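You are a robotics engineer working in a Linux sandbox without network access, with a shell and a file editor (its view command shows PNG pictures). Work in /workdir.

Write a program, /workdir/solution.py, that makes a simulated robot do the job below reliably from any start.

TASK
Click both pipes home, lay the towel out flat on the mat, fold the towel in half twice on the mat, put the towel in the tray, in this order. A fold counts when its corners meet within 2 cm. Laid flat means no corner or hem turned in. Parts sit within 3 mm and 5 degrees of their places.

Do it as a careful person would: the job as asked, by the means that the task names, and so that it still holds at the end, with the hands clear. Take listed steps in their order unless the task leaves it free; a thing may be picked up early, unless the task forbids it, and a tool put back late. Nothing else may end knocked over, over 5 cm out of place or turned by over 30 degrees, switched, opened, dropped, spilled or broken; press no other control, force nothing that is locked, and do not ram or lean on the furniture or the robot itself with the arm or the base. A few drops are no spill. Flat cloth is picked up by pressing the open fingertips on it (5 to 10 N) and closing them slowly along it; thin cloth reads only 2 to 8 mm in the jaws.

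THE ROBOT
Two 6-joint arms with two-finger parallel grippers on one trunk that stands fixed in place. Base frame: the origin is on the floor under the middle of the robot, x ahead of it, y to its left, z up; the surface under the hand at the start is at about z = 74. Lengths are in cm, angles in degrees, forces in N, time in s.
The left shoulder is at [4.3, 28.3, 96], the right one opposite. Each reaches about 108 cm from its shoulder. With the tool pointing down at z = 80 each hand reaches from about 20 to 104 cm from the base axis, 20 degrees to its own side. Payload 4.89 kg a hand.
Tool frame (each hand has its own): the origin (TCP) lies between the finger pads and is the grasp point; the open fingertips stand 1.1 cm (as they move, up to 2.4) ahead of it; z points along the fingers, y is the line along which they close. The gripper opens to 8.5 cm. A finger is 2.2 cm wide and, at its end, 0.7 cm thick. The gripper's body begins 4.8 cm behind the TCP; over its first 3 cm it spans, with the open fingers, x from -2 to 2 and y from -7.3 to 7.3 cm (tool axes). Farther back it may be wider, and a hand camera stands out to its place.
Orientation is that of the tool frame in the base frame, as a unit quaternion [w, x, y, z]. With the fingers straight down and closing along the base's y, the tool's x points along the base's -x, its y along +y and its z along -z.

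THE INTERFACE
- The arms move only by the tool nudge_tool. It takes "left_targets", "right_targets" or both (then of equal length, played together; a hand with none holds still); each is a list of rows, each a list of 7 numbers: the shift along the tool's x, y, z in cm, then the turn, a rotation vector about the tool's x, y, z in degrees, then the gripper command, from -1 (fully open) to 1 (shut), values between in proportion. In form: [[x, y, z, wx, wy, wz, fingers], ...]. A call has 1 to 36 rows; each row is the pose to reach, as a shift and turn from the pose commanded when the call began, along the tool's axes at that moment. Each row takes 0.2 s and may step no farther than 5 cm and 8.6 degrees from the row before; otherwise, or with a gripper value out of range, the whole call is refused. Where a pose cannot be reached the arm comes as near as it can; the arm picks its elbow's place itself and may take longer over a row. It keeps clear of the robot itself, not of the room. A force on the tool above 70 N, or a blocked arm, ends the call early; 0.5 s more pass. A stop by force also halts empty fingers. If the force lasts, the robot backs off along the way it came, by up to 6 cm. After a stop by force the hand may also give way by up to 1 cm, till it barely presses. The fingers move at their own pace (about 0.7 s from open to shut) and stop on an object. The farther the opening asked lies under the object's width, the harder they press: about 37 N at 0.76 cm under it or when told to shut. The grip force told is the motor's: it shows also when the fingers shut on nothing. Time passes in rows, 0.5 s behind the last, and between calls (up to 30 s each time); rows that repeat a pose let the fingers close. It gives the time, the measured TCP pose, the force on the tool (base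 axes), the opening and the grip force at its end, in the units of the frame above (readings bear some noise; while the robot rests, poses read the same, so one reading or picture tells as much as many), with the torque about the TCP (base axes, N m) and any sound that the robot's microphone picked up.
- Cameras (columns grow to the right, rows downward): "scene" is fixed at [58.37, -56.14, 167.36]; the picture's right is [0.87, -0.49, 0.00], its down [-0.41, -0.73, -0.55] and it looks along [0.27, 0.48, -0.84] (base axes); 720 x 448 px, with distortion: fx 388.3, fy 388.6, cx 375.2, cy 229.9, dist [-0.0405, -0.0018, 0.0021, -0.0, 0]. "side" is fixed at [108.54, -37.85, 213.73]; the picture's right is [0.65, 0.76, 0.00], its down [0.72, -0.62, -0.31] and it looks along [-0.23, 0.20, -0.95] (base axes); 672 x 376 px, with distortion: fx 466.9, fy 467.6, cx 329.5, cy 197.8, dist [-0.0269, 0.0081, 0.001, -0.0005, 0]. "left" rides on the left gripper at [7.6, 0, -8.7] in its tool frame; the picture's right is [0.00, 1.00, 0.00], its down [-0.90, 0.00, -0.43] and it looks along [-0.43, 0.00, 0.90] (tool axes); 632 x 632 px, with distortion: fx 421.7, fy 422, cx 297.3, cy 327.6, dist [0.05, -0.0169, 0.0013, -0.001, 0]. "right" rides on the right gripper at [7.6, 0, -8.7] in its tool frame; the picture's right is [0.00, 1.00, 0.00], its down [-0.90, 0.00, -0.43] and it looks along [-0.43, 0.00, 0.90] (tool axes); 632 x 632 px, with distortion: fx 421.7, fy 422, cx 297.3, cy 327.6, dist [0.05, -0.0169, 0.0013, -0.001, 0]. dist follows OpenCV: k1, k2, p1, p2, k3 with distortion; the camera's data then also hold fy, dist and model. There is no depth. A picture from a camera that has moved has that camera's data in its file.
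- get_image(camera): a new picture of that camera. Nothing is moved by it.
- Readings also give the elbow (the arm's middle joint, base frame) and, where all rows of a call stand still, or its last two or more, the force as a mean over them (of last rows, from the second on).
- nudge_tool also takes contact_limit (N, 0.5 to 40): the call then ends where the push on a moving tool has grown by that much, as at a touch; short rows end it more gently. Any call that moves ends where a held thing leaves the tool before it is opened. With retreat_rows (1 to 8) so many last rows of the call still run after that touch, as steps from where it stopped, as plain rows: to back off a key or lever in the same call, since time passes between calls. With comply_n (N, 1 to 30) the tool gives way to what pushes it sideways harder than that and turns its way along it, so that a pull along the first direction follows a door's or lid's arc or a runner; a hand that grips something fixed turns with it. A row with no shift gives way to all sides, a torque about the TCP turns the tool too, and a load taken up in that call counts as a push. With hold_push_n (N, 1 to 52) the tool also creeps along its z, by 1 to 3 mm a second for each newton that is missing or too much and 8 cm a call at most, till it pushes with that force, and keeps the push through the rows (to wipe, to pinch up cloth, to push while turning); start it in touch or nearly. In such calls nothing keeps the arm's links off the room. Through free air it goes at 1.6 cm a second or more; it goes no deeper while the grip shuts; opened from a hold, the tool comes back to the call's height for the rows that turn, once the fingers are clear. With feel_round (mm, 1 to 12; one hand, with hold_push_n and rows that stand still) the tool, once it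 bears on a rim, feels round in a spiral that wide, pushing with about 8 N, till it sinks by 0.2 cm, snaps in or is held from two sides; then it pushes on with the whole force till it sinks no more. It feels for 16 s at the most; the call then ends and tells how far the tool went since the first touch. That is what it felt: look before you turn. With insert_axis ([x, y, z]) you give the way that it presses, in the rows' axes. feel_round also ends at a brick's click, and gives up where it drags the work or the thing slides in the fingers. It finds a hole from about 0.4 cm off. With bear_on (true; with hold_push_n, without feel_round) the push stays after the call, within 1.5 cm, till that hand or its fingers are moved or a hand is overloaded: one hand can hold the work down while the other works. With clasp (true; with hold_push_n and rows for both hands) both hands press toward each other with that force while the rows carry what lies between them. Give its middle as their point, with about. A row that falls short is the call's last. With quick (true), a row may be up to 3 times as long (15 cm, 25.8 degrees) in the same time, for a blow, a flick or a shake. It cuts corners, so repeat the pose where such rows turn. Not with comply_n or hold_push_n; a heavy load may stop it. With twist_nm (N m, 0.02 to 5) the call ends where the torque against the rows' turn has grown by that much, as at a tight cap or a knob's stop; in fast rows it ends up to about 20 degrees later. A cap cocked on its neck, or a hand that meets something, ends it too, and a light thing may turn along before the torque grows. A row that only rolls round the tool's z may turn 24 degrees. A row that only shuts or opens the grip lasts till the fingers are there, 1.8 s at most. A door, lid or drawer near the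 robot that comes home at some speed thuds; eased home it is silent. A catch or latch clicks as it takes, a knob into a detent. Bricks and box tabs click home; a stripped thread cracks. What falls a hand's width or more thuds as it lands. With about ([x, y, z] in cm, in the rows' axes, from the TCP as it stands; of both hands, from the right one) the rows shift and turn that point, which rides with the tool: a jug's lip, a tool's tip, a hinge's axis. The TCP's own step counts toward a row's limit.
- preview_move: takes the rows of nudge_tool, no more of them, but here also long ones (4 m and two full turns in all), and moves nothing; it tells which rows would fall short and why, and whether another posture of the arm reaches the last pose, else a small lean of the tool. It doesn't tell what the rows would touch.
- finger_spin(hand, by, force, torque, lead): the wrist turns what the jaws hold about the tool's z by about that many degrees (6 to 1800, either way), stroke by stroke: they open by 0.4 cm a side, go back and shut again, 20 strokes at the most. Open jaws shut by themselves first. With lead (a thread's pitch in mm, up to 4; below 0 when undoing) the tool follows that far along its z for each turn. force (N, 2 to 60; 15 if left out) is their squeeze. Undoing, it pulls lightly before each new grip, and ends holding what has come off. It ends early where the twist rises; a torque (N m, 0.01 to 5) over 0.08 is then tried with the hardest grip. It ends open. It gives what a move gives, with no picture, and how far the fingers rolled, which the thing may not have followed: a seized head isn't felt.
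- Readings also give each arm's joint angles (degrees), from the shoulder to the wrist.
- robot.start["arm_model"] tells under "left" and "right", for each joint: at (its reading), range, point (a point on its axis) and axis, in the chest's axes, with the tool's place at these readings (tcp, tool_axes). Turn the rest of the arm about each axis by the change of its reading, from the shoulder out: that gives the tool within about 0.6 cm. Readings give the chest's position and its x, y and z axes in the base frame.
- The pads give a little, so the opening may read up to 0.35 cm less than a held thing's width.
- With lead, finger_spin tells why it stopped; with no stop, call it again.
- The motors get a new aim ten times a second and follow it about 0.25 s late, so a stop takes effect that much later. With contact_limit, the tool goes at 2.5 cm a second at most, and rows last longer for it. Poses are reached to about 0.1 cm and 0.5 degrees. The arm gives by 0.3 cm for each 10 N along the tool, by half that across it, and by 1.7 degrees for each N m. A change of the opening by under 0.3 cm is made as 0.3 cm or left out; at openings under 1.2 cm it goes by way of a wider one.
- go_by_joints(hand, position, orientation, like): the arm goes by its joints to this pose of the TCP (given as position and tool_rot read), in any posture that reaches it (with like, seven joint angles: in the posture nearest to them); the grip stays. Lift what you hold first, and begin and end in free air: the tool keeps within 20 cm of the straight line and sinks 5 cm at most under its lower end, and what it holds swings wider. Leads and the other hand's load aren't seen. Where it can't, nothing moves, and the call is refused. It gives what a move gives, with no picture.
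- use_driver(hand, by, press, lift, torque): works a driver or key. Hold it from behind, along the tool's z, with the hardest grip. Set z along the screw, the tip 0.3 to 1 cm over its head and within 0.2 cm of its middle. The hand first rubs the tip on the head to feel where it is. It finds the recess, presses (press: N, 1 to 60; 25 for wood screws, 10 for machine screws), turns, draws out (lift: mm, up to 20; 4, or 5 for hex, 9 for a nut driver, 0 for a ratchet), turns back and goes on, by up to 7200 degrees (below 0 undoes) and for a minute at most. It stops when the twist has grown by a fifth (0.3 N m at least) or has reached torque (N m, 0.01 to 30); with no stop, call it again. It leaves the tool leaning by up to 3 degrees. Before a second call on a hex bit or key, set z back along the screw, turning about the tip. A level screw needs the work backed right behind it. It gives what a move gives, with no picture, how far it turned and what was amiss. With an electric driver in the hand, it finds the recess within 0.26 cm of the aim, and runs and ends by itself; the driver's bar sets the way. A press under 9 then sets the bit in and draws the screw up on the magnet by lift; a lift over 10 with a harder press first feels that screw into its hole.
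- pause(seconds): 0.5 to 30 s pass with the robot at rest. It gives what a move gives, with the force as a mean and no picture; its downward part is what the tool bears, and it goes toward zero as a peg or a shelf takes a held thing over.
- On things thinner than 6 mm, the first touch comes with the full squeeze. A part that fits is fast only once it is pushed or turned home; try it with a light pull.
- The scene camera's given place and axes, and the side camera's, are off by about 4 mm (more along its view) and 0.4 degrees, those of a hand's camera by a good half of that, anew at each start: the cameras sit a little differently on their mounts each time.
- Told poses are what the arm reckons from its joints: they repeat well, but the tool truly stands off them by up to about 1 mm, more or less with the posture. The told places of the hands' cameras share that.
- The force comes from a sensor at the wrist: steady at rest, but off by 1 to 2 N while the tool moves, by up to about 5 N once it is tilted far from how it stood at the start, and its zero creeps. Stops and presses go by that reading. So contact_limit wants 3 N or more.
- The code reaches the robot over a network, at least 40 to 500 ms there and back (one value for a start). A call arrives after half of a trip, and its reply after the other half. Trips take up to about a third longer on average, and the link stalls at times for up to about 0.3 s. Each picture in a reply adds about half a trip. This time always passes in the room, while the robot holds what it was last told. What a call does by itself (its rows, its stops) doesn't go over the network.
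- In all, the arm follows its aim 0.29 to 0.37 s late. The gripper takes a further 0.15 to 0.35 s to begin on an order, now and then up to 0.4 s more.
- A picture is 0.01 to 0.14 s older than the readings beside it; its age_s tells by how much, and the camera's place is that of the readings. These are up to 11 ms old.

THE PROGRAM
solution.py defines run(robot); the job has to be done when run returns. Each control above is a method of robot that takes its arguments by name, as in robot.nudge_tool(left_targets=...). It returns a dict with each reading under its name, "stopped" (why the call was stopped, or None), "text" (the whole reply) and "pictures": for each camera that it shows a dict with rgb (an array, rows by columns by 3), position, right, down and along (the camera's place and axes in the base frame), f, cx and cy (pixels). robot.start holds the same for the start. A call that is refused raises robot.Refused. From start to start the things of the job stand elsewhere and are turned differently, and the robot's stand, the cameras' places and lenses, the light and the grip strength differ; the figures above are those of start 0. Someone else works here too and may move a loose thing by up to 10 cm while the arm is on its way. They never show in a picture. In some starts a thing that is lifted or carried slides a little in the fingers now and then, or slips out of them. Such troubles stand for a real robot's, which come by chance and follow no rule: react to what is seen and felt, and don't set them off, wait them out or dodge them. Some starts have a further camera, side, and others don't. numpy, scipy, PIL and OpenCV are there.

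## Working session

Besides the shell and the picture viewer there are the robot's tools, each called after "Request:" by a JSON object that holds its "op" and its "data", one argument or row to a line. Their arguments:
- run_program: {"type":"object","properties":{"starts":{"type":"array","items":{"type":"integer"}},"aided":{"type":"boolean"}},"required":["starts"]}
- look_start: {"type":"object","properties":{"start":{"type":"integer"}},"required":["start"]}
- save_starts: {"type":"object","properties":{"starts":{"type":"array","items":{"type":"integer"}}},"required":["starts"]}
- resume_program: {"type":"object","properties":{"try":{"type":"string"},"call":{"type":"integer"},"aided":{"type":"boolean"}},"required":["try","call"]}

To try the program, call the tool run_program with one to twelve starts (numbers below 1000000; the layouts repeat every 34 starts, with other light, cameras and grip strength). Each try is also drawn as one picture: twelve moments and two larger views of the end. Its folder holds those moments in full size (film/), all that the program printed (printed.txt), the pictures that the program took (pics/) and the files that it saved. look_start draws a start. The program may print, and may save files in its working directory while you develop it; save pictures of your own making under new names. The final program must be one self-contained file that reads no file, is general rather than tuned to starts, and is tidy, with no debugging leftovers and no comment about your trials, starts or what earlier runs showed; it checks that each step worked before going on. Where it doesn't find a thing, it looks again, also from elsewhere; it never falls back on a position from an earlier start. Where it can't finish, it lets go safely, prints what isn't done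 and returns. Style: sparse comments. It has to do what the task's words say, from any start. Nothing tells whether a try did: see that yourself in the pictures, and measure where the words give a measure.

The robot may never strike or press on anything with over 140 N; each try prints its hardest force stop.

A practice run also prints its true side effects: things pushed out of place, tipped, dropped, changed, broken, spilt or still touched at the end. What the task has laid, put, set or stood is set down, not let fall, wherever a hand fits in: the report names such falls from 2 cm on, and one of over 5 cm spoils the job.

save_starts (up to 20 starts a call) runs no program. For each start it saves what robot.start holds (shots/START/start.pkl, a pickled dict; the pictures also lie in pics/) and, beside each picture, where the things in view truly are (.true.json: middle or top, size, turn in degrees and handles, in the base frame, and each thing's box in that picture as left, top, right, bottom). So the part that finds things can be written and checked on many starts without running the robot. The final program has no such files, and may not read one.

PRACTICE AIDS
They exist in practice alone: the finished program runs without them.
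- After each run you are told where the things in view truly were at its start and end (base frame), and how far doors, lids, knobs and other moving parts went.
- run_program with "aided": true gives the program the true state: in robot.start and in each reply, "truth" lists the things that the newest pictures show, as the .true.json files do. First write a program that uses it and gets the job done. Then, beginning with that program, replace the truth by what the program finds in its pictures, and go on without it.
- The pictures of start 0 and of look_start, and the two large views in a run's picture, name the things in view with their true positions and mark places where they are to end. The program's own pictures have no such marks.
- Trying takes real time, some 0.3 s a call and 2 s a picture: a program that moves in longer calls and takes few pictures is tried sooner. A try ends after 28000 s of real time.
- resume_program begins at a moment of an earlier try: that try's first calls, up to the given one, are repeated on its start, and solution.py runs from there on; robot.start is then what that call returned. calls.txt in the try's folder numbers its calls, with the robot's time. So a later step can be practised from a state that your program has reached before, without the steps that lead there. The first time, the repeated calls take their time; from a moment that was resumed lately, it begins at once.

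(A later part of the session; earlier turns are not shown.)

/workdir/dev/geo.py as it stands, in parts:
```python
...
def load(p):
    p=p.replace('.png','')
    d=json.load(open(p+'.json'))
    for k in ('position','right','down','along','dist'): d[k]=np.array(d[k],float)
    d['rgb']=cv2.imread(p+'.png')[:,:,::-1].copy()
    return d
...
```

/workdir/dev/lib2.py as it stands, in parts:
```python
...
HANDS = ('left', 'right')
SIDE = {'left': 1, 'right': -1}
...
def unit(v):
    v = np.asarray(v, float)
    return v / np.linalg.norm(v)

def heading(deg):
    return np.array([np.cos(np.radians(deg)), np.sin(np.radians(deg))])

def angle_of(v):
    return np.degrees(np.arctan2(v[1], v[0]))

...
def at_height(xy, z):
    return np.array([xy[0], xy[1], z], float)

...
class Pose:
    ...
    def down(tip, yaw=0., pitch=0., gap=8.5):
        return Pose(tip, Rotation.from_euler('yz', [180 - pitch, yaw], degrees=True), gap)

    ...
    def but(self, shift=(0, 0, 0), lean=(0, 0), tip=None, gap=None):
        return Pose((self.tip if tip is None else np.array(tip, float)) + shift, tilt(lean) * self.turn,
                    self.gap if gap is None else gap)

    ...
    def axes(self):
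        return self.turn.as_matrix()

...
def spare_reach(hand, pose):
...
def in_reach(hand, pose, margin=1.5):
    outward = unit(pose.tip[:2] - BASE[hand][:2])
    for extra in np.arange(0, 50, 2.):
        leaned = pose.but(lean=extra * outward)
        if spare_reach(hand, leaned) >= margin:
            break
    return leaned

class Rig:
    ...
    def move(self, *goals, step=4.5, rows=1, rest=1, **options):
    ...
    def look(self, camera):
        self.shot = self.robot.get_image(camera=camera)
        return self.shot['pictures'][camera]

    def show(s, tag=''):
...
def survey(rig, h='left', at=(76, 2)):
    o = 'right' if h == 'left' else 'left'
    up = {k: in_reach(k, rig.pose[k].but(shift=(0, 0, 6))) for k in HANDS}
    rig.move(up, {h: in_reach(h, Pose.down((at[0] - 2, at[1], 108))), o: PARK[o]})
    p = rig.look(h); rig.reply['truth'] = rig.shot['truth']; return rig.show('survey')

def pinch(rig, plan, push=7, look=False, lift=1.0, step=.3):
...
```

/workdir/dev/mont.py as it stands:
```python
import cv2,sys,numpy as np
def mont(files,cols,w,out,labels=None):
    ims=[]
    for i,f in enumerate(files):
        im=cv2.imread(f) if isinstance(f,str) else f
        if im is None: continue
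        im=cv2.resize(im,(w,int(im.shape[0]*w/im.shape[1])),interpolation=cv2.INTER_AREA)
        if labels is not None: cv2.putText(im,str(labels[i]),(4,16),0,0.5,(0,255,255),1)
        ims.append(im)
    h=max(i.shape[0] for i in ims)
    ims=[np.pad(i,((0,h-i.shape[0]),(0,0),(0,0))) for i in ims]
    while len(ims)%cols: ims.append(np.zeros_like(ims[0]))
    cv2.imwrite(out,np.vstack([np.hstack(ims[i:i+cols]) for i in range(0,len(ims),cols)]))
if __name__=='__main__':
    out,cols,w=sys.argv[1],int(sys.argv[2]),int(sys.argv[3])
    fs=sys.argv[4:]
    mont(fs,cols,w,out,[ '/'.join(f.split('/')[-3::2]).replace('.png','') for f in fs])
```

View /workdir/dev/m.png

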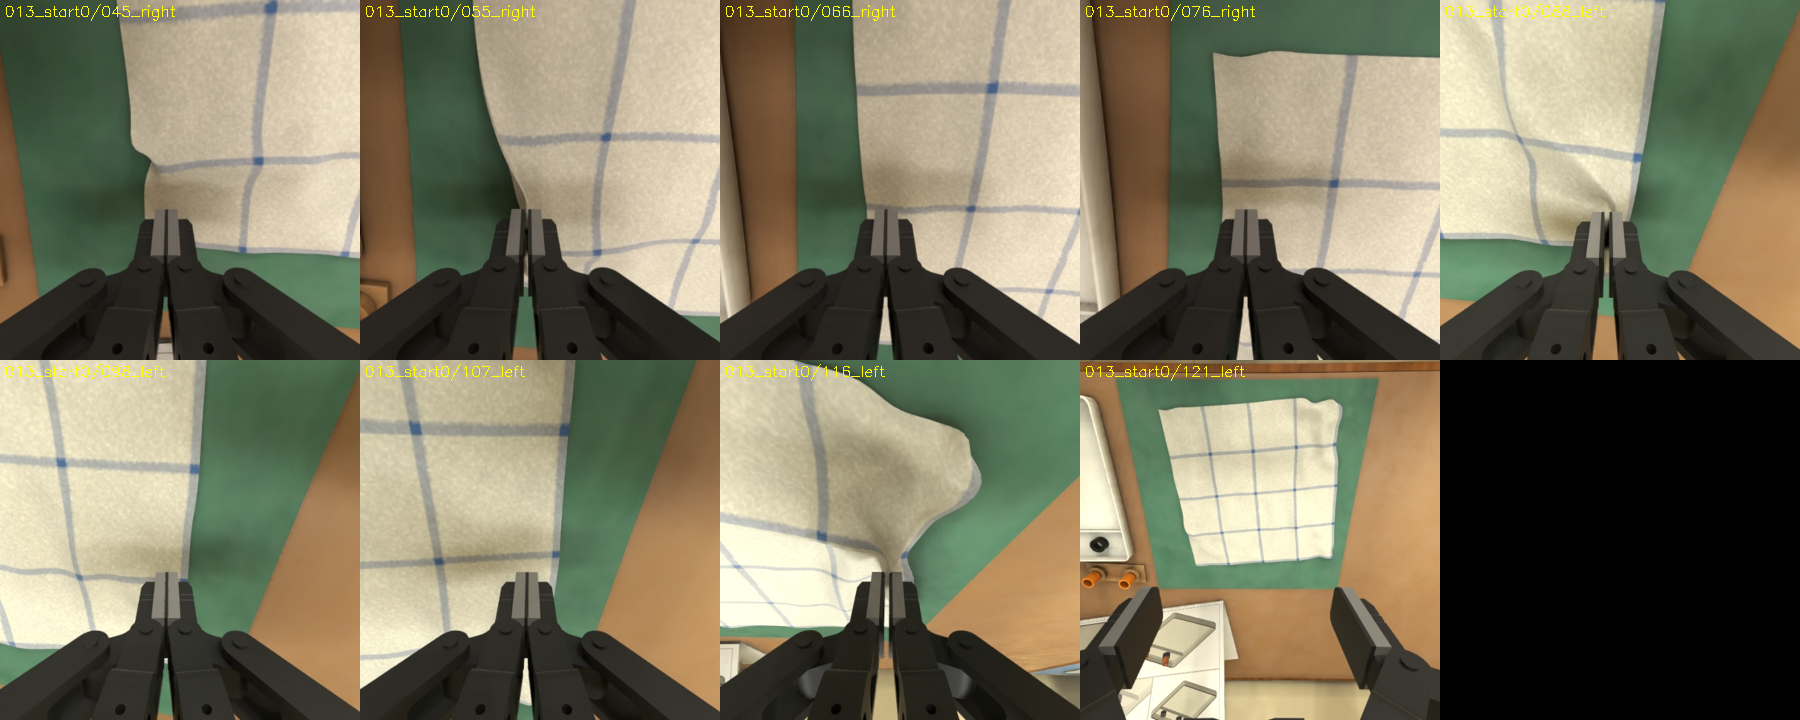

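```bash
cd /workdir; python3 - <<'EOF'
import pickle
T={}
for s in range(34):
    st=pickle.load(open(f'shots/{s}/start.pkl','rb')); T[s]=[round(x,1) for x in st['left_position']+st['right_position']]
print(T)
open('dev/which.py','w').write("STARTS=%r\ndef which(robot):\n    p=np.array(robot.start['left_position']+robot.start['right_position'])\n    return min(STARTS,key=lambda s:np.linalg.norm(p-STARTS[s]))\n"%T)
EOF
cat > dev/e17.py <<'EOF'
def run(robot):
    rig = Rig(robot); k=which(robot)
    # type, gap, along side edge, along held edge, pitch, lay lean
    V={0:('perp',3.2,1.0,2.1,0,25),1:('perp',3.2,1.3,2.1,25,35),2:('par',2.6,1.3,1.2,25,25),3:('diag',3.0,1.9,1.9,20,30)}[k%4]
    kind,gap,a,b,pitch,lean=V; print(k,V)
    corner={'left':(np.array([66.4,36.3]),unit([.94,.35]),unit([.35,-.94])),'right':(np.array([79.9,20.9]),unit([.05,1]),unit([-1,.05]))}
    rel={'perp':0,'par':90,'diag':45}[kind]
    rig.move({'left':Pose.down((68,36,90),0),'right':Pose.down((72,-10,92),0,15)})
    grip={}
    for h,(c,side,held) in corner.items():
        yaw=angle_of(side)-SIDE[h]*rel
        p=Pose.down(at_height(c+a*side+b*held,74.3),yaw,pitch,gap)
        while spare_reach(h,p.but(shift=(0,0,6)))<1: p=p.but(lean=2*heading(yaw))
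        print(h,'axis',p.axes[:,2].round(2))
        if h=='right': rig.go(h,p.but(shift=(0,-8,12)))
        pinch(rig,{h:p},look=True)
    span=29-2*b-(gap if kind=='perp' else gap*.7 if kind=='diag' else 0)-.3
    def at(x,z,lean,g=0,out=0):
        return {h:in_reach(h,Pose.down((x,1.7+SIDE[h]*(span/2+out),z),-SIDE[h]*rel,0,g).but(lean=(lean,-SIDE[h]*pitch*(kind!='perp')))) for h in HANDS}
    def go(*ws,**k): rig.move(*ws,**k); return rig.show()
    go({'left':rig.pose['left'].but(shift=(2,-2,14)),'right':rig.pose['right'].but(shift=(-4,-7,14))},at(80,106,20),step=3,rest=2)
    rig.look('left');rig.look('right')
    go(at(97,105,35),step=3,rest=3)
    go(at(93,100,30),at(73,83,lean),at(66,76.5,lean),at(64.5,75.4,lean),step=2.5)
    rig.look('left');rig.look('right')
    go(at(64.5,75.4,lean,3.5,1.5 if kind=='perp' else 0),rows=4,rest=2)
    rig.look('left');rig.look('right')
    go(at(62.5,80,lean,3.5,1.5))
    survey(rig)
EOF
cat dev/lib2.py dev/which.py dev/e17.py > solution.py
```

```text
{0: [69.8, 20.8, 99.6, 60.2, -28.0, 102.0], 1: [67.1, 25.3, 98.1, 57.6, -30.5, 108.4], 2: [66.3, 20.5, 100.8, 40.0, -62.5, 103.2], 3: [53.9, 15.3, 104.5, 53.9, -30.9, 101.1], 4: [53.8, 16.0, 108.4, 58.8, -23.5, 106.1], 5: [56.4, 28.0, 99.0, 52.0, -28.8, 108.5], 6: [61.2, 28.4, 98.6, 39.1, -62.3, 106.8], 7: [57.6, 19.0, 100.0, 38.7, -62.7, 98.4], 8: [65.8, 26.4, 106.4, 38.0, -62.6, 100.1], 9: [57.7, 24.2, 100.4, 64.7, -35.1, 103.6], 10: [64.1, 20.9, 107.4, 70.9, -37.1, 103.0], 11: [55.4, 23.2, 97.7, 61.3, -32.9, 104.3], 12: [64.8, 23.5, 106.3, 70.5, -33.1, 100.8], 13: [52.0, 21.0, 99.8, 60.1, -29.7, 104.9], 14: [53.0, 18.1, 105.7, 62.7, -29.9, 100.3], 15: [61.8, 22.3, 101.5, 39.4, -62.7, 101.3], 16: [66.6, 31.7, 106.8, 39.2, -62.6, 101.7], 17: [71.0, 31.3, 100.4, 40.1, -62.9, 102.2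], 18: [53.5, 16.8, 105.8, 67.7, -31.6, 102.1], 19: [61.6, 17.3, 98.3, 65.0, -34.2, 108.4], 20: [51.5, 22.2, 107.3, 37.9, -62.7, 97.8], 21: [57.5, 16.7, 97.9, 52.5, -30.5, 107.7], 22: [53.5, 16.6, 105.1, 38.1, -62.4, 107.0], 23: [58.0, 25.2, 101.7, 64.6, -36.7, 107.3], 24: [53.4, 17.0, 98.9, 59.5, -34.9, 101.9], 25: [64.1, 22.3, 101.1, 37.6, -62.7, 103.0], 26: [61.8, 25.3, 97.7, 37.5, -62.8, 104.5], 27: [55.8, 20.6, 106.7, 67.0, -33.2, 107.9], 28: [67.5, 27.8, 105.9, 57.4, -33.1, 104.2], 29: [63.5, 21.9, 101.2, 64.1, -30.2, 106.8], 30: [54.1, 14.7, 104.1, 65.1, -33.0, 100.5], 31: [57.0, 23.9, 102.1, 64.2, -37.8, 99.3], 32: [63.7, 17.5, 99.5, 60.3, -29.6, 107.5], 33: [60.1, 17.9, 106.0, 39.8, -62.3, 103.5]}
```

Request:
{"op": "run_program", "data": {
  "starts": [0,1,2,3],
  "aided": true
}}

```text
start 0: the program ran to its end; ended at 46 s after 29 calls; force stops 0; side effects: none; picture: runs/020_start0/film.png
truly, at the start (base frame, cm): overflow pipe middle [94.2, -23.0, 76.6], turned 177.0 degrees; overflow pipe middle [93.8, -30.0, 76.6], turned 177.0 degrees; towel middle [77.6, 34.7, 75.7], its own corners [[74.4, 43.0, 74.1], [81.9, 38.4, 74.1], [79.9, 20.9, 74.5], [66.4, 36.3, 74.2]], 32% lying open; mat top [79.0, 1.7, 74.3], turned -90.0 degrees; wet tray top [73.1, -32.8, 74.4], turned -90.0 degrees; tray middle [76.0, -32.8, 75.4], turned -90.0 degrees; pipe holder middle [94.0, -26.5, 74.8], turned -93.0 degrees
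truly, at the end (base frame, cm): overflow pipe middle [94.2, -23.0, 76.6], turned 177.0 degrees; overflow pipe middle [93.8, -30.0, 76.6], turned 177.0 degrees; towel middle [76.9, 5.7, 74.9], its own corners [[85.1, 17.8, 74.8], [92.0, -6.1, 74.4], [62.5, -8.5, 74.4], [69.0, 12.9, 74.4]], 80% lying open; mat top [79.0, 1.7, 74.3], turned -90.0 degrees; wet tray top [73.1, -32.8, 74.4], turned -90.0 degrees; tray middle [76.0, -32.8, 75.4], turned -90.0 degrees; pipe holder middle [94.0, -26.5, 74.8], turned -93.0 degrees
 open 0.35 D [8.8, 17.9, 22.3, 9.5, 22.9, 15.9]
right axis [ 0.02  0.31 -0.95]
pressed t 21.1 | l [68.04, 34.68, 75.37] F[-0.3, -0.1, -0.4] w0.19 | r [77.97, 22.01, 74.6] F[-0.8, -0.9, 7.0] w3.24 
      TOWEL [[74.4, 43.0, 74.1], [81.9, 38.4, 74.1], [79.4, 20.7, 74.4], [66.1, 38.5, 74.6]] top 79.7 open 0.35 D [8.8, 17.9, 22.2, 9.5, 22.9, 15.8]
   miss right [-0.04 -0.08 -0.41]
pinched t 26.2 | l [68.05, 34.68, 75.35] F[-0.2, -0.3, -0.6] w0.19 | r [77.94, 21.94, 75.61] F[1.0, -0.6, 0.1] w0.19 
      TOWEL [[74.4, 43.0, 74.1], [81.9, 38.4, 74.1], [77.9, 20.9, 75.5], [66.1, 38.5, 74.6]] top 79.7 open 0.33 D [8.8, 18.0, 21.2, 9.5, 22.4, 15.8]
   miss left [ 0.   -0.54 -0.3 ]
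   miss right [-0.1   0.45  0.07]
 t 31.1 | l [80.0, 11.81, 105.7] F[1.1, -13.5, -0.6] w0.19 | r [79.9, -8.5, 106.07] F[-1.0, 13.6, -0.8] w0.24 
      TOWEL [[80.2, 15.6, 82.9], [83.5, -4.5, 80.4], [78.7, -8.6, 105.9], [82.6, 11.4, 101.5]] top 107.8 open 0.17 D [20.5, 26.3, 20.8, 19.2, 33.4, 26.4]
   miss left [-0.07 -0.37  0.07]
   miss right [-0.12  0.35 -0.02]
 t 34.0 | l [96.93, 11.98, 105.07] F[1.0, -20.6, -1.3] w0.24 | r [96.88, -8.6, 104.98] F[-1.3, 19.9, -1.0] w0.24 
      TOWEL [[95.7, 15.9, 83.0], [100.3, -4.0, 80.1], [95.7, -8.7, 104.5], [99.2, 11.8, 101.6]] top 107.6 open 0.17 D [20.6, 25.3, 21.0, 19.4, 32.7, 26.7]
   miss left [0.04 0.13 0.34]
   miss right [-0.01  0.32  0.22]
 t 38.8 | l [64.54, 12.48, 75.74] F[2.3, -35.1, -0.5] w0.24 | r [64.49, -8.63, 75.62] F[-1.7, 34.0, 0.1] w0.41 
      TOWEL [[85.2, 17.8, 74.8], [92.5, -6.0, 74.4], [63.4, -8.7, 75.3], [69.2, 12.6, 74.4]] top 78.2 open 0.76 D [24.9, 29.2, 22.1, 16.8, 34.3, 29.8]
   miss left [-0.08  1.29 -0.22]
   miss right [ 0.12 -1.17 -0.21]
 t 41.0 | l [64.42, 15.14, 75.18] F[-0.8, -1.0, -0.9] w3.48 | r [64.62, -11.62, 75.19] F[0.6, 0.2, -0.3] w3.53 
      TOWEL [[85.1, 17.8, 74.8], [92.0, -6.1, 74.4], [62.5, -8.5, 74.4], [69.1, 12.9, 74.4]] top 78.1 open 0.8 D [24.9, 29.6, 22.4, 16.7, 34.7, 29.8]
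 t 42.6 | l [62.48, 13.87, 79.98] F[-0.4, -0.8, -1.5] w3.48 | r [62.47, -10.47, 80.04] F[1.0, -0.6, -0.9] w3.53 
      TOWEL [[85.1, 17.8, 74.8], [92.0, -6.1, 74.4], [62.5, -8.5, 74.4], [69.0, 12.9, 74.4]] top 78.1 open 0.8 D [24.9, 29.6, 22.4, 16.8, 34.7, 29.8]
survey t 45.5 | l [74.08, 2.02, 108.03] F[-0.4, 0.0, -0.5] w8.52 | r [63.89, -36.02, 98.06] F[0.3, 0.1, 0.0] w8.52 
      TOWEL [[85.1, 17.8, 74.8], [92.0, -6.1, 74.4], [62.5, -8.5, 74.4], [69.0, 12.9, 74.4]] top 78.1 open 0.8 D [24.9, 29.6, 22.4, 16.8, 34.7, 29.8]

start 1: the program ran to its end; ended at 59 s after 29 calls; force stops 0; side effects: none; picture: runs/020_start1/film.png
truly, at the start (base frame, cm): overflow pipe middle [95.8, -28.2, 76.6], turned 179.0 degrees; overflow pipe middle [95.7, -35.2, 76.6], turned 179.0 degrees; towel middle [77.6, 34.7, 75.7], its own corners [[74.4, 43.0, 74.1], [81.9, 38.4, 74.1], [79.9, 20.9, 74.5], [66.4, 36.3, 74.2]], 32% lying open; mat top [79.0, 1.7, 74.3], turned -90.0 degrees; wet tray top [73.1, -32.8, 74.4], turned -90.0 degrees; tray middle [76.0, -32.8, 75.4], turned -90.0 degrees
truly, at the end (base frame, cm): overflow pipe middle [95.8, -28.2, 76.6], turned 179.0 degrees; overflow pipe middle [95.7, -35.2, 76.6], turned 179.0 degrees; towel middle [78.2, 6.5, 74.8], its own corners [[87.9, 21.1, 74.7], [94.0, -4.5, 74.4], [64.9, -8.7, 74.4], [68.8, 16.4, 74.4]], 81% lying open; mat top [79.0, 1.7, 74.3], turned -90.0 degrees; wet tray top [73.1, -32.8, 74.4], turned -90.0 degrees; tray middle [76.0, -32.8, 75.4], turned -90.0 degrees; pipe holder middle [95.8, -31.7, 74.8], turned -91.0 degrees
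 74.1], [81.9, 38.4, 74.1], [79.9, 20.9, 74.3], [65.3, 37.6, 74.1]] top 79.7 open 0.35 D [8.8, 17.6, 22.2, 10.6, 22.8, 16.6]
   miss right [-0.12 -0.05 -0.29]
pinched t 35.3 | l [68.29, 34.8, 75.83] F[0.2, -0.9, -0.2] w0.21 | r [77.99, 22.3, 76.0] F[-1.0, 0.1, 1.4] w0.15 
      TOWEL [[74.4, 43.0, 74.1], [81.9, 38.4, 74.1], [77.9, 20.8, 74.8], [65.3, 37.6, 74.1]] top 79.7 open 0.34 D [8.8, 18.1, 21.0, 10.6, 22.5, 16.6]
   miss left [-0.1  -0.59  0.03]
   miss right [-0.04  0.36 -0.04]
 t 40.7 | l [79.9, 11.76, 106.03] F[1.4, -13.5, -1.4] w0.24 | r [79.96, -8.59, 105.96] F[-1.0, 13.3, -0.6] w0.21 
      TOWEL [[80.9, 17.1, 80.7], [82.8, -4.6, 78.4], [78.2, -8.5, 104.7], [78.5, 13.2, 101.7]] top 106.7 open 0.15 D [21.9, 27.0, 21.9, 21.5, 35.2, 29.6]
 t 44.5 | l [96.98, 12.09, 105.01] F[1.8, -19.2, -0.2] w0.24 | r [96.92, -8.68, 104.96] F[-1.7, 18.5, -1.6] w0.33 
      TOWEL [[96.1, 17.1, 80.2], [99.2, -4.2, 77.8], [95.5, -8.6, 103.2], [96.5, 13.1, 100.4]] top 105.8 open 0.14 D [21.7, 26.0, 21.9, 20.6, 34.5, 28.6]
   NOT ARRIVED stopped in row 19 (right hand): the held thing left the tool; the commanded pose is now the measured one clock: 49.0
left_position: [63.84, 13.31, 77.94]
left_tool_rot: [0.299, 0.0, 0.954, 0.006]
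left_wrist_force: [1.3, -1.1, -0.3]
left_ft_torque: [0.12, 0.07, 0.1]
left_width: 0.21
left_grasp_force: 25.6
left_joint angles: [18.6, 40.2, 0.0, 117.0, 190.5, 101.1, 15.2]
left_elbow: [31.8, 32.59, 128.5]
ri
 t 49.0 | l [65.21, 13.34, 75.97] F[1.3, -1.1, -0.3] w0.21 | r [65.43, -9.58, 75.87] F[0.5, 0.4, -1.8] w0.0 
      TOWEL [[87.9, 21.1, 74.7], [94.0, -4.5, 74.4], [64.9, -8.7, 74.4], [68.6, 16.2, 74.4]] top 77.9 open 0.8 D [26.3, 29.4, 25.2, 19.9, 37.6, 32.8]
 t 52.3 | l [64.48, 13.84, 75.39] F[-0.1, -0.9, -0.4] w3.57 | r [64.5, -10.45, 75.39] F[0.4, 0.5, -2.0] w3.51 
      TOWEL [[87.9, 21.1, 74.7], [94.0, -4.5, 74.4], [64.9, -8.7, 74.4], [68.8, 16.4, 74.4]] top 77.8 open 0.81 D [26.3, 29.4, 25.4, 19.7, 37.6, 32.7]
 t 54.8 | l [62.45, 13.84, 79.98] F[0.4, -1.0, -0.9] w3.57 | r [62.51, -10.47, 80.02] F[0.4, 0.5, -1.7] w3.51 
      TOWEL [[87.9, 21.1, 74.7], [94.0, -4.5, 74.4], [64.9, -8.7, 74.4], [68.8, 16.4, 74.4]] top 77.8 open 0.81 D [26.3, 29.4, 25.4, 19.7, 37.6, 32.7]
survey t 58.0 | l [73.94, 1.97, 108.04] F[0.0, -0.3, -0.4] w8.52 | r [64.06, -36.02, 97.95] F[-0.3, 0.3, -0.2] w8.52 
      TOWEL [[87.9, 21.1, 74.7], [94.0, -4.5, 74.4], [64.9, -8.7, 74.4], [68.8, 16.4, 74.4]] top 77.8 open 0.81 D [26.3, 29.4, 25.4, 19.7, 37.6, 32.7]

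start 2: the program ran to its end; ended at 56 s after 29 calls; force stops 0; side effects: none; picture: runs/020_start2/film.png
truly, at the start (base frame, cm): overflow pipe middle [96.7, -25.8, 76.6], turned 174.0 degrees; overflow pipe middle [96.0, -32.8, 76.6], turned 174.0 degrees; towel middle [77.6, 34.7, 75.7], its own corners [[74.4, 43.0, 74.1], [81.9, 38.4, 74.1], [79.9, 20.9, 74.5], [66.4, 36.3, 74.2]], 32% lying open; mat top [79.0, 1.7, 74.3], turned -90.0 degrees; wet tray top [73.1, -32.8, 74.4], turned -90.0 degrees
truly, at the end (base frame, cm): overflow pipe middle [96.7, -25.8, 76.6], turned 174.0 degrees; overflow pipe middle [96.0, -32.8, 76.6], turned 174.0 degrees; towel middle [82.9, 15.4, 75.5], its own corners [[88.8, 14.1, 74.5], [96.5, 22.2, 74.4], [86.9, 14.9, 74.4], [64.4, 15.2, 74.4]], 42% lying open; mat top [79.0, 1.7, 74.3], turned -90.0 degrees; wet tray top [73.1, -32.8, 74.4], turned -90.0 degrees; tray middle [76.0, -32.8, 75.4], turned -90.0 degrees; pipe holder middle [96.3, -29.3, 74.8], turned -96.0 degrees
8, 75.5] F[0.1, -0.4, 0.0] w0.19 | r [77.59, 12.31, 84.2] F[0.7, 1.6, -1.2] w2.64 
      TOWEL [[74.4, 43.1, 74.2], [81.9, 38.4, 74.1], [79.9, 20.9, 74.5], [67.6, 36.6, 75.0]] top 79.5 open 0.34 D [8.9, 17.6, 20.0, 9.4, 22.9, 14.4]
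   NOT ARRIVED stopped in row 5 (right hand): the arm was blocked (forearm on something outside); the commanded pose is now the measured one clock: 31.1
left_position: [67.64, 36.62, 77.68]
left_tool_rot: [0.178, 0.558, 0.801, -0.122]
left_wrist_force: [0.2, -0.3, 0.4]
left_mean force: [0.44, -0.42, 0.11]
left_ft_torque: [0.02, 0.05, -0.03]
left_width: 0.19
left_grasp_force: 26.0
left_joint angles: [-17.4, 34.0, 0.0, 110.4, 146.0, 65.1, 
pinched t 32.5 | l [68.0, 35.68, 75.5] F[0.4, -0.4, 0.3] w0.19 | r [77.71, 12.43, 87.06] F[0.6, 1.8, -1.7] w0.0 
      TOWEL [[74.4, 43.1, 74.2], [81.9, 38.4, 74.1], [79.9, 20.9, 74.5], [67.6, 36.6, 75.0]] top 79.5 open 0.34 D [8.9, 17.6, 20.0, 9.4, 22.9, 14.4]
 t 37.7 | l [80.04, 14.85, 105.98] F[0.1, 0.1, -0.4] w0.15 | r [79.97, -11.4, 105.95] F[2.4, 2.7, 1.1] w0.0 
      TOWEL [[79.7, 12.2, 79.1], [89.5, 22.5, 74.4], [74.3, 16.2, 79.2], [80.0, 15.9, 105.5]] top 106.6 open 0.19 D [15.0, 17.1, 26.9, 26.7, 6.7, 33.2]
 t 40.8 | l [97.02, 14.88, 104.98] F[0.0, -0.1, 0.4] w0.15 | r [97.02, -11.43, 104.97] F[2.4, 3.4, 1.5] w0.0 
      TOWEL [[96.1, 12.1, 78.2], [97.0, 23.1, 74.1], [93.4, 15.9, 78.0], [97.1, 15.9, 104.5]] top 105.5 open 0.15 D [11.8, 8.9, 26.8, 26.6, 4.7, 31.2]
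 t 45.6 | l [64.54, 14.87, 75.39] F[0.6, -0.2, 0.7] w0.15 | r [64.45, -11.43, 75.36] F[3.0, 2.4, 1.0] w0.0 
      TOWEL [[88.8, 14.2, 74.4], [96.5, 22.2, 74.4], [86.9, 14.9, 74.4], [64.6, 15.9, 74.9]] top 79.6 open 0.43 D [11.1, 12.1, 22.3, 24.3, 2.0, 32.5]
 t 49.8 | l [64.54, 14.88, 75.46] F[1.0, -0.8, 2.5] w3.53 | r [64.48, -11.43, 75.45] F[3.3, 3.0, 4.3] w3.53 
      TOWEL [[88.8, 14.1, 74.5], [96.5, 22.2, 74.4], [86.9, 14.9, 74.4], [64.5, 15.3, 74.6]] top 79.5 open 0.42 D [11.2, 12.1, 22.4, 24.3, 2.1, 32.7]
 t 51.7 | l [62.52, 16.37, 79.97] F[0.2, -0.2, 0.2] w3.56 | r [62.49, -12.93, 79.94] F[2.6, 2.5, 0.8] w3.47 
      TOWEL [[88.8, 14.1, 74.5], [96.5, 22.2, 74.4], [86.9, 14.9, 74.4], [64.4, 15.2, 74.4]] top 79.5 open 0.42 D [11.2, 12.1, 22.5, 24.4, 2.1, 32.9]
survey t 55.7 | l [74.0, 1.99, 108.01] F[-0.1, -0.3, 0.4] w8.53 | r [63.96, -35.97, 98.01] F[-0.4, 0.3, 0.3] w8.53 
      TOWEL [[88.8, 14.1, 74.5], [96.5, 22.2, 74.4], [86.9, 14.9, 74.4], [64.4, 15.2, 74.4]] top 79.5 open 0.42 D [11.2, 12.1, 22.5, 24.4, 2.1, 32.9]

start 3: the simulator could not run this start; take another
```

```bash
cd /workdir; ls -d runs/* | tail -4
```

```text
runs/020_start0
runs/020_start1
runs/020_start2
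runs/020_start3
```

```bash
cd /workdir; ls -la --time-style=full-iso runs/020_start*/ | head -50; cat runs/020_start3/printed.txt 2>/dev/null | cut -c1-200; cat > /tmp/t.py <<'EOF'
import sys; sys.path.insert(0,'/workdir')
from solution import *
c,side,held=(np.array([79.9,20.9]),unit([.05,1]),unit([-1,.05]))
yaw=angle_of(side)+45
p=Pose.down(at_height(c+1.9*side+1.9*held,74.3),yaw,20,3)
print(max(spare_reach('right',p.but(lean=k*heading(yaw),shift=(0,0,6))) for k in range(0,360,2)))
EOF
python3 /tmp/t.py
```

```text
runs/020_start0/:
total 1232
drwxr-xr-x  4 agent agent    4096 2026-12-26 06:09:26.827580843 +0000 .
drwxr-xr-x 23 agent agent    4096 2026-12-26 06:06:57.651575391 +0000 ..
-rw-r--r--  1 agent agent     584 1970-01-01 00:00:00.000000000 +0000 calls.txt
drwxr-xr-x  2 agent agent    4096 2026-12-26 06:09:26.815580843 +0000 film
-rw-r--r--  1 agent agent 1224517 1970-01-01 00:00:00.000000000 +0000 film.png
drwxr-xr-x  2 agent agent    4096 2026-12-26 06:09:19.069182811 +0000 pics
-rw-r--r--  1 agent agent    3041 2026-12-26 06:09:19.083580560 +0000 printed.txt
-rw-r--r--  1 agent agent   11504 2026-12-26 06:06:57.656494710 +0000 solution.py

runs/020_start1/:
total 1268
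drwxr-xr-x  4 agent agent    4096 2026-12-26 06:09:42.827581428 +0000 .
drwxr-xr-x 23 agent agent    4096 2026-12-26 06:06:57.651575391 +0000 ..
-rw-r--r--  1 agent agent     584 1970-01-01 00:00:00.000000000 +0000 calls.txt
drwxr-xr-x  2 agent agent    4096 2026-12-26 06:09:42.803581427 +0000 film
-rw-r--r--  1 agent agent 1257900 1970-01-01 00:00:00.000000000 +0000 film.png
drwxr-xr-x  2 agent agent    4096 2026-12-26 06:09:33.753048046 +0000 pics
-rw-r--r--  1 agent agent    3306 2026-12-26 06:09:33.767581097 +0000 printed.txt
-rw-r--r--  1 agent agent   11504 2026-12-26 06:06:49.944142050 +0000 solution.py

runs/020_start2/:
total 1228
drwxr-xr-x  4 agent agent    4096 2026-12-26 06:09:18.911580554 +0000 .
drwxr-xr-x 23 agent agent    4096 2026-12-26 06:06:57.651575391 +0000 ..
-rw-r--r--  1 agent agent     586 1970-01-01 00:00:00.000000000 +0000 calls.txt
drwxr-xr-x  2 agent agent    4096 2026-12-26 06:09:18.895580553 +0000 film
-rw-r--r--  1 agent agent 1215236 1970-01-01 00:00:00.000000000 +0000 film.png
drwxr-xr-x  2 agent agent    4096 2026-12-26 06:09:11.119243965 +0000 pics
-rw-r--r--  1 agent agent    4415 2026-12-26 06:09:11.131580269 +0000 printed.txt
-rw-r--r--  1 agent agent   11504 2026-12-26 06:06:48.414980671 +0000 solution.py

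runs/020_start3/:
total 32
drwxr-xr-x  4 agent agent  4096 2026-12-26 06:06:50.151575117 +0000 .
drwxr-xr-x 23 agent agent  4096 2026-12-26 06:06:57.651575391 +0000 ..
drwxr-xr-x  2 agent agent  4096 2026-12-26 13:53:30.132598493 +0000 .link
drwxr-xr-x  2 agent agent  4096 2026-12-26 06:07:34.952381287 +0000 pics
-rw-r--r--  1 agent agent   623 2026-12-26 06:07:32.751576674 +0000 printed.txt
-rw-r--r--  1 agent agent 11504 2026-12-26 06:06:49.787473759 +0000 solution.py
3 ('diag', 3.0, 1.9, 1.9, 20, 30)
left axis [ 0.31 -0.14 -0.94]
pressed t 8.6 | l [68.9, 35.16, 74.46] F[-0.9, -1.2, 8.4] w3.0 | r [71.97, -9.96, 92.0] F[0.1, 0.8, 0.6] w8.52 
      TOWEL [[74.4, 43.0, 74.1], [81.9, 38.4, 74.1], [79.9, 20.9, 74.5], [66.4, 36.7, 74.1]] top 79.9 open 0.32 D [8.8, 17.6, 20.8, 10.2, 22.8, 15.6]
   miss left [-0.01  0.05 -0.38]
pinched t 14.6 | l [68.88, 35.2, 75.49] F[0.4, -1.2, -1.3] w0.17 | r [72.0, -9.95, 91.98] F[0.2, 0.8, 0.6] w8.52 
      TOWEL [[74.4, 43.0, 74.1], [81.9, 38.4, 74.1], [79.9, 20.9, 74.5], [66.6, 36.4, 74.1]] top 79.9 open 0.32 D [8.8, 17.6, 20.4, 10.2, 22.8, 15.4]
-5.052068242561219
```

```bash
cd /workdir; python3 dev/mont.py dev/m.png 6 300 $(ls runs/020_start0/pics/*.png | grep -v 000_) $(ls runs/020_start1/pics/*.png | grep -v 000_)
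```

```text
(no output)
```

View /workdir/dev/m.png

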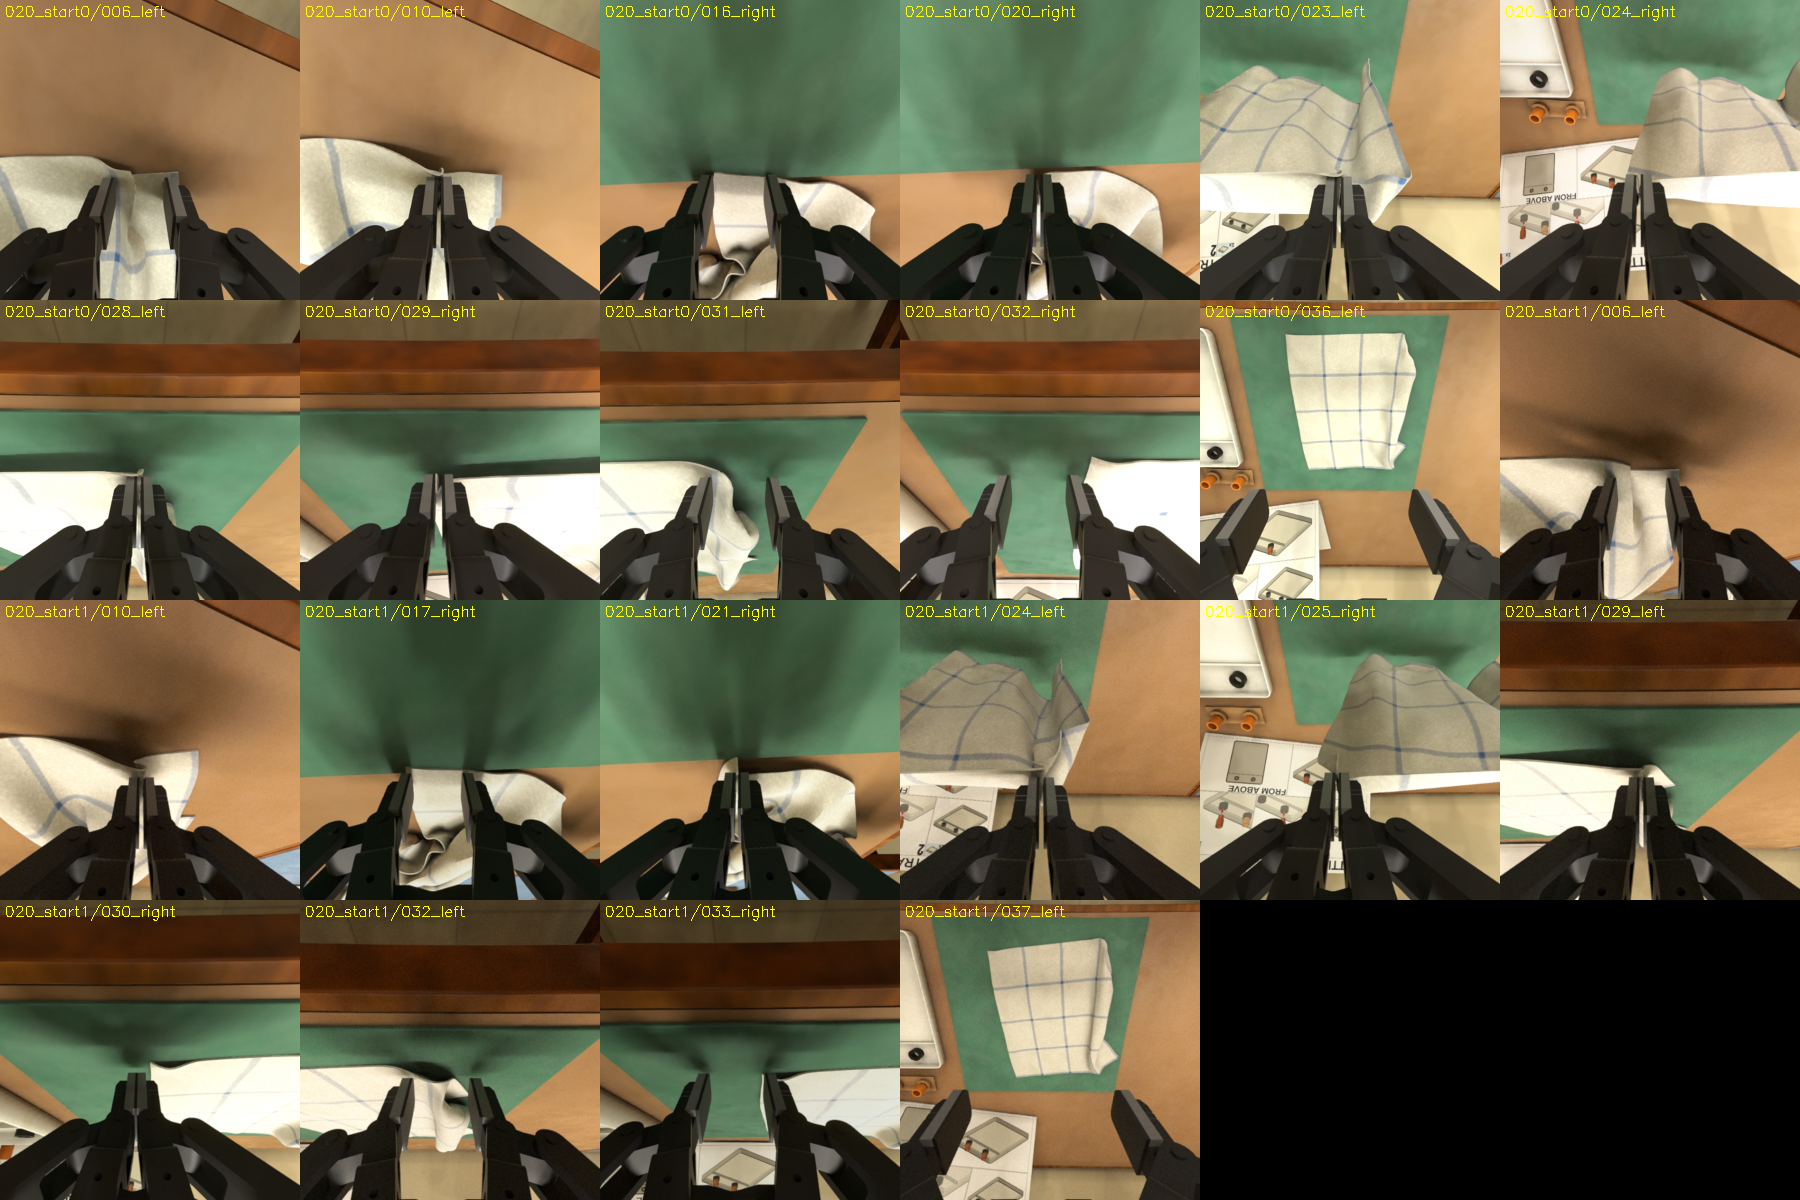

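```bash
cd /workdir; head -c 2200 runs/020_start2/printed.txt; python3 dev/mont.py dev/m.png 6 300 $(ls runs/020_start2/pics/*.png )
```

```text
2 ('par', 2.6, 1.3, 1.2, 25, 25)
left axis [ 0.15 -0.4  -0.91]
pressed t 10.2 | l [68.07, 35.69, 74.48] F[-0.3, 0.4, 6.5] w2.6 | r [71.98, -10.0, 91.99] F[0.3, 0.2, 0.3] w8.53 
      TOWEL [[74.4, 43.0, 74.1], [81.9, 38.4, 74.1], [79.9, 20.9, 74.5], [66.5, 36.4, 74.2]] top 79.9 open 0.32 D [8.8, 17.6, 20.5, 10.3, 22.8, 15.5]
   miss left [-0.08 -0.05 -0.36]
pinched t 15.0 | l [68.0, 35.67, 75.49] F[0.6, -0.2, -0.5] w0.19 | r [71.99, -10.0, 91.98] F[0.2, 0.3, 0.1] w8.53 
      TOWEL [[74.4, 43.1, 74.2], [81.9, 38.4, 74.1], [79.9, 20.9, 74.5], [67.6, 36.6, 75.0]] top 79.5 open 0.34 D [8.9, 17.6, 20.0, 9.4, 22.9, 14.4]
right axis [ 0.99 -0.05 -0.12]
   miss right [-2.17 -7.66  1.83]
   NOT ARRIVED None clock: 20.2
left_position: [67.64, 36.63, 77.68]
left_tool_rot: [0.178, 0.558, 0.801, -0.122]
left_wrist_force: [0.2, -0.3, -0.4]
left_ft_torque: [-0.05, 0.06, -0.07]
left_width: 0.19
left_grasp_force: 26.5
left_joint angles: [-17.4, 34.0, 0.0, 110.4, 146.0, 65.1, -86.7]
left_elbow: [28.91, 48.5, 13
   REACH right [78.8 22.3 75.8] -0.2
   miss right [ -2.1  -15.26  12.12]
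   NOT ARRIVED None clock: 21.9
left_position: [67.64, 36.63, 77.68]
left_tool_rot: [0.178, 0.558, 0.801, -0.122]
left_wrist_force: [0.3, -0.3, -0.4]
left_ft_torque: [-0.05, 0.07, -0.07]
left_width: 0.19
left_grasp_force: 26.3
left_joint angles: [-17.4, 34.0, 0.0, 110.4, 146.0, 65.1, -86.7]
left_elbow: [28.91, 48.5, 13
   REACH right [78.8 22.3 73.3] -1.1
   NOT ARRIVED stopped in row 17 (right hand): the arm was blocked (forearm on something outside); the commanded pose is now the measured one clock: 26.7
left_position: [67.64, 36.62, 77.68]
left_tool_rot: [0.178, 0.558, 0.801, -0.122]
left_wrist_force: [0.4, -0.6, 0.3]
left_ft_torque: [0.04, 0.08, -0.05]
left_width: 0.19
left_grasp_force: 26.8
left_joint angles: [-17.4, 34.0, 0.0, 110.4, 146.0, 65.1, -86.7]
left_elbow: [28.92, 48.4, 131.
pressed t 28.1 | l [68.0, 35.68, 75.5] F[0.1, -0.4, 0.0] w0.19 | r [77.59, 12.31, 84.2] F[0.7, 1.6, -1.2] w2.64 
      TOWEL [[74.4, 43.1, 74.2], [81.9, 38.4, 74.1], [79.9, 20.9, 74.5], [67.6, 36.6, 75.0]] top 79.5 open 0.34 D [8.9, 17.6, 20.0, 9.4, 22.9, 14.4]
   NOT ARRIVED stopped in row 5 (right hand): the arm
```

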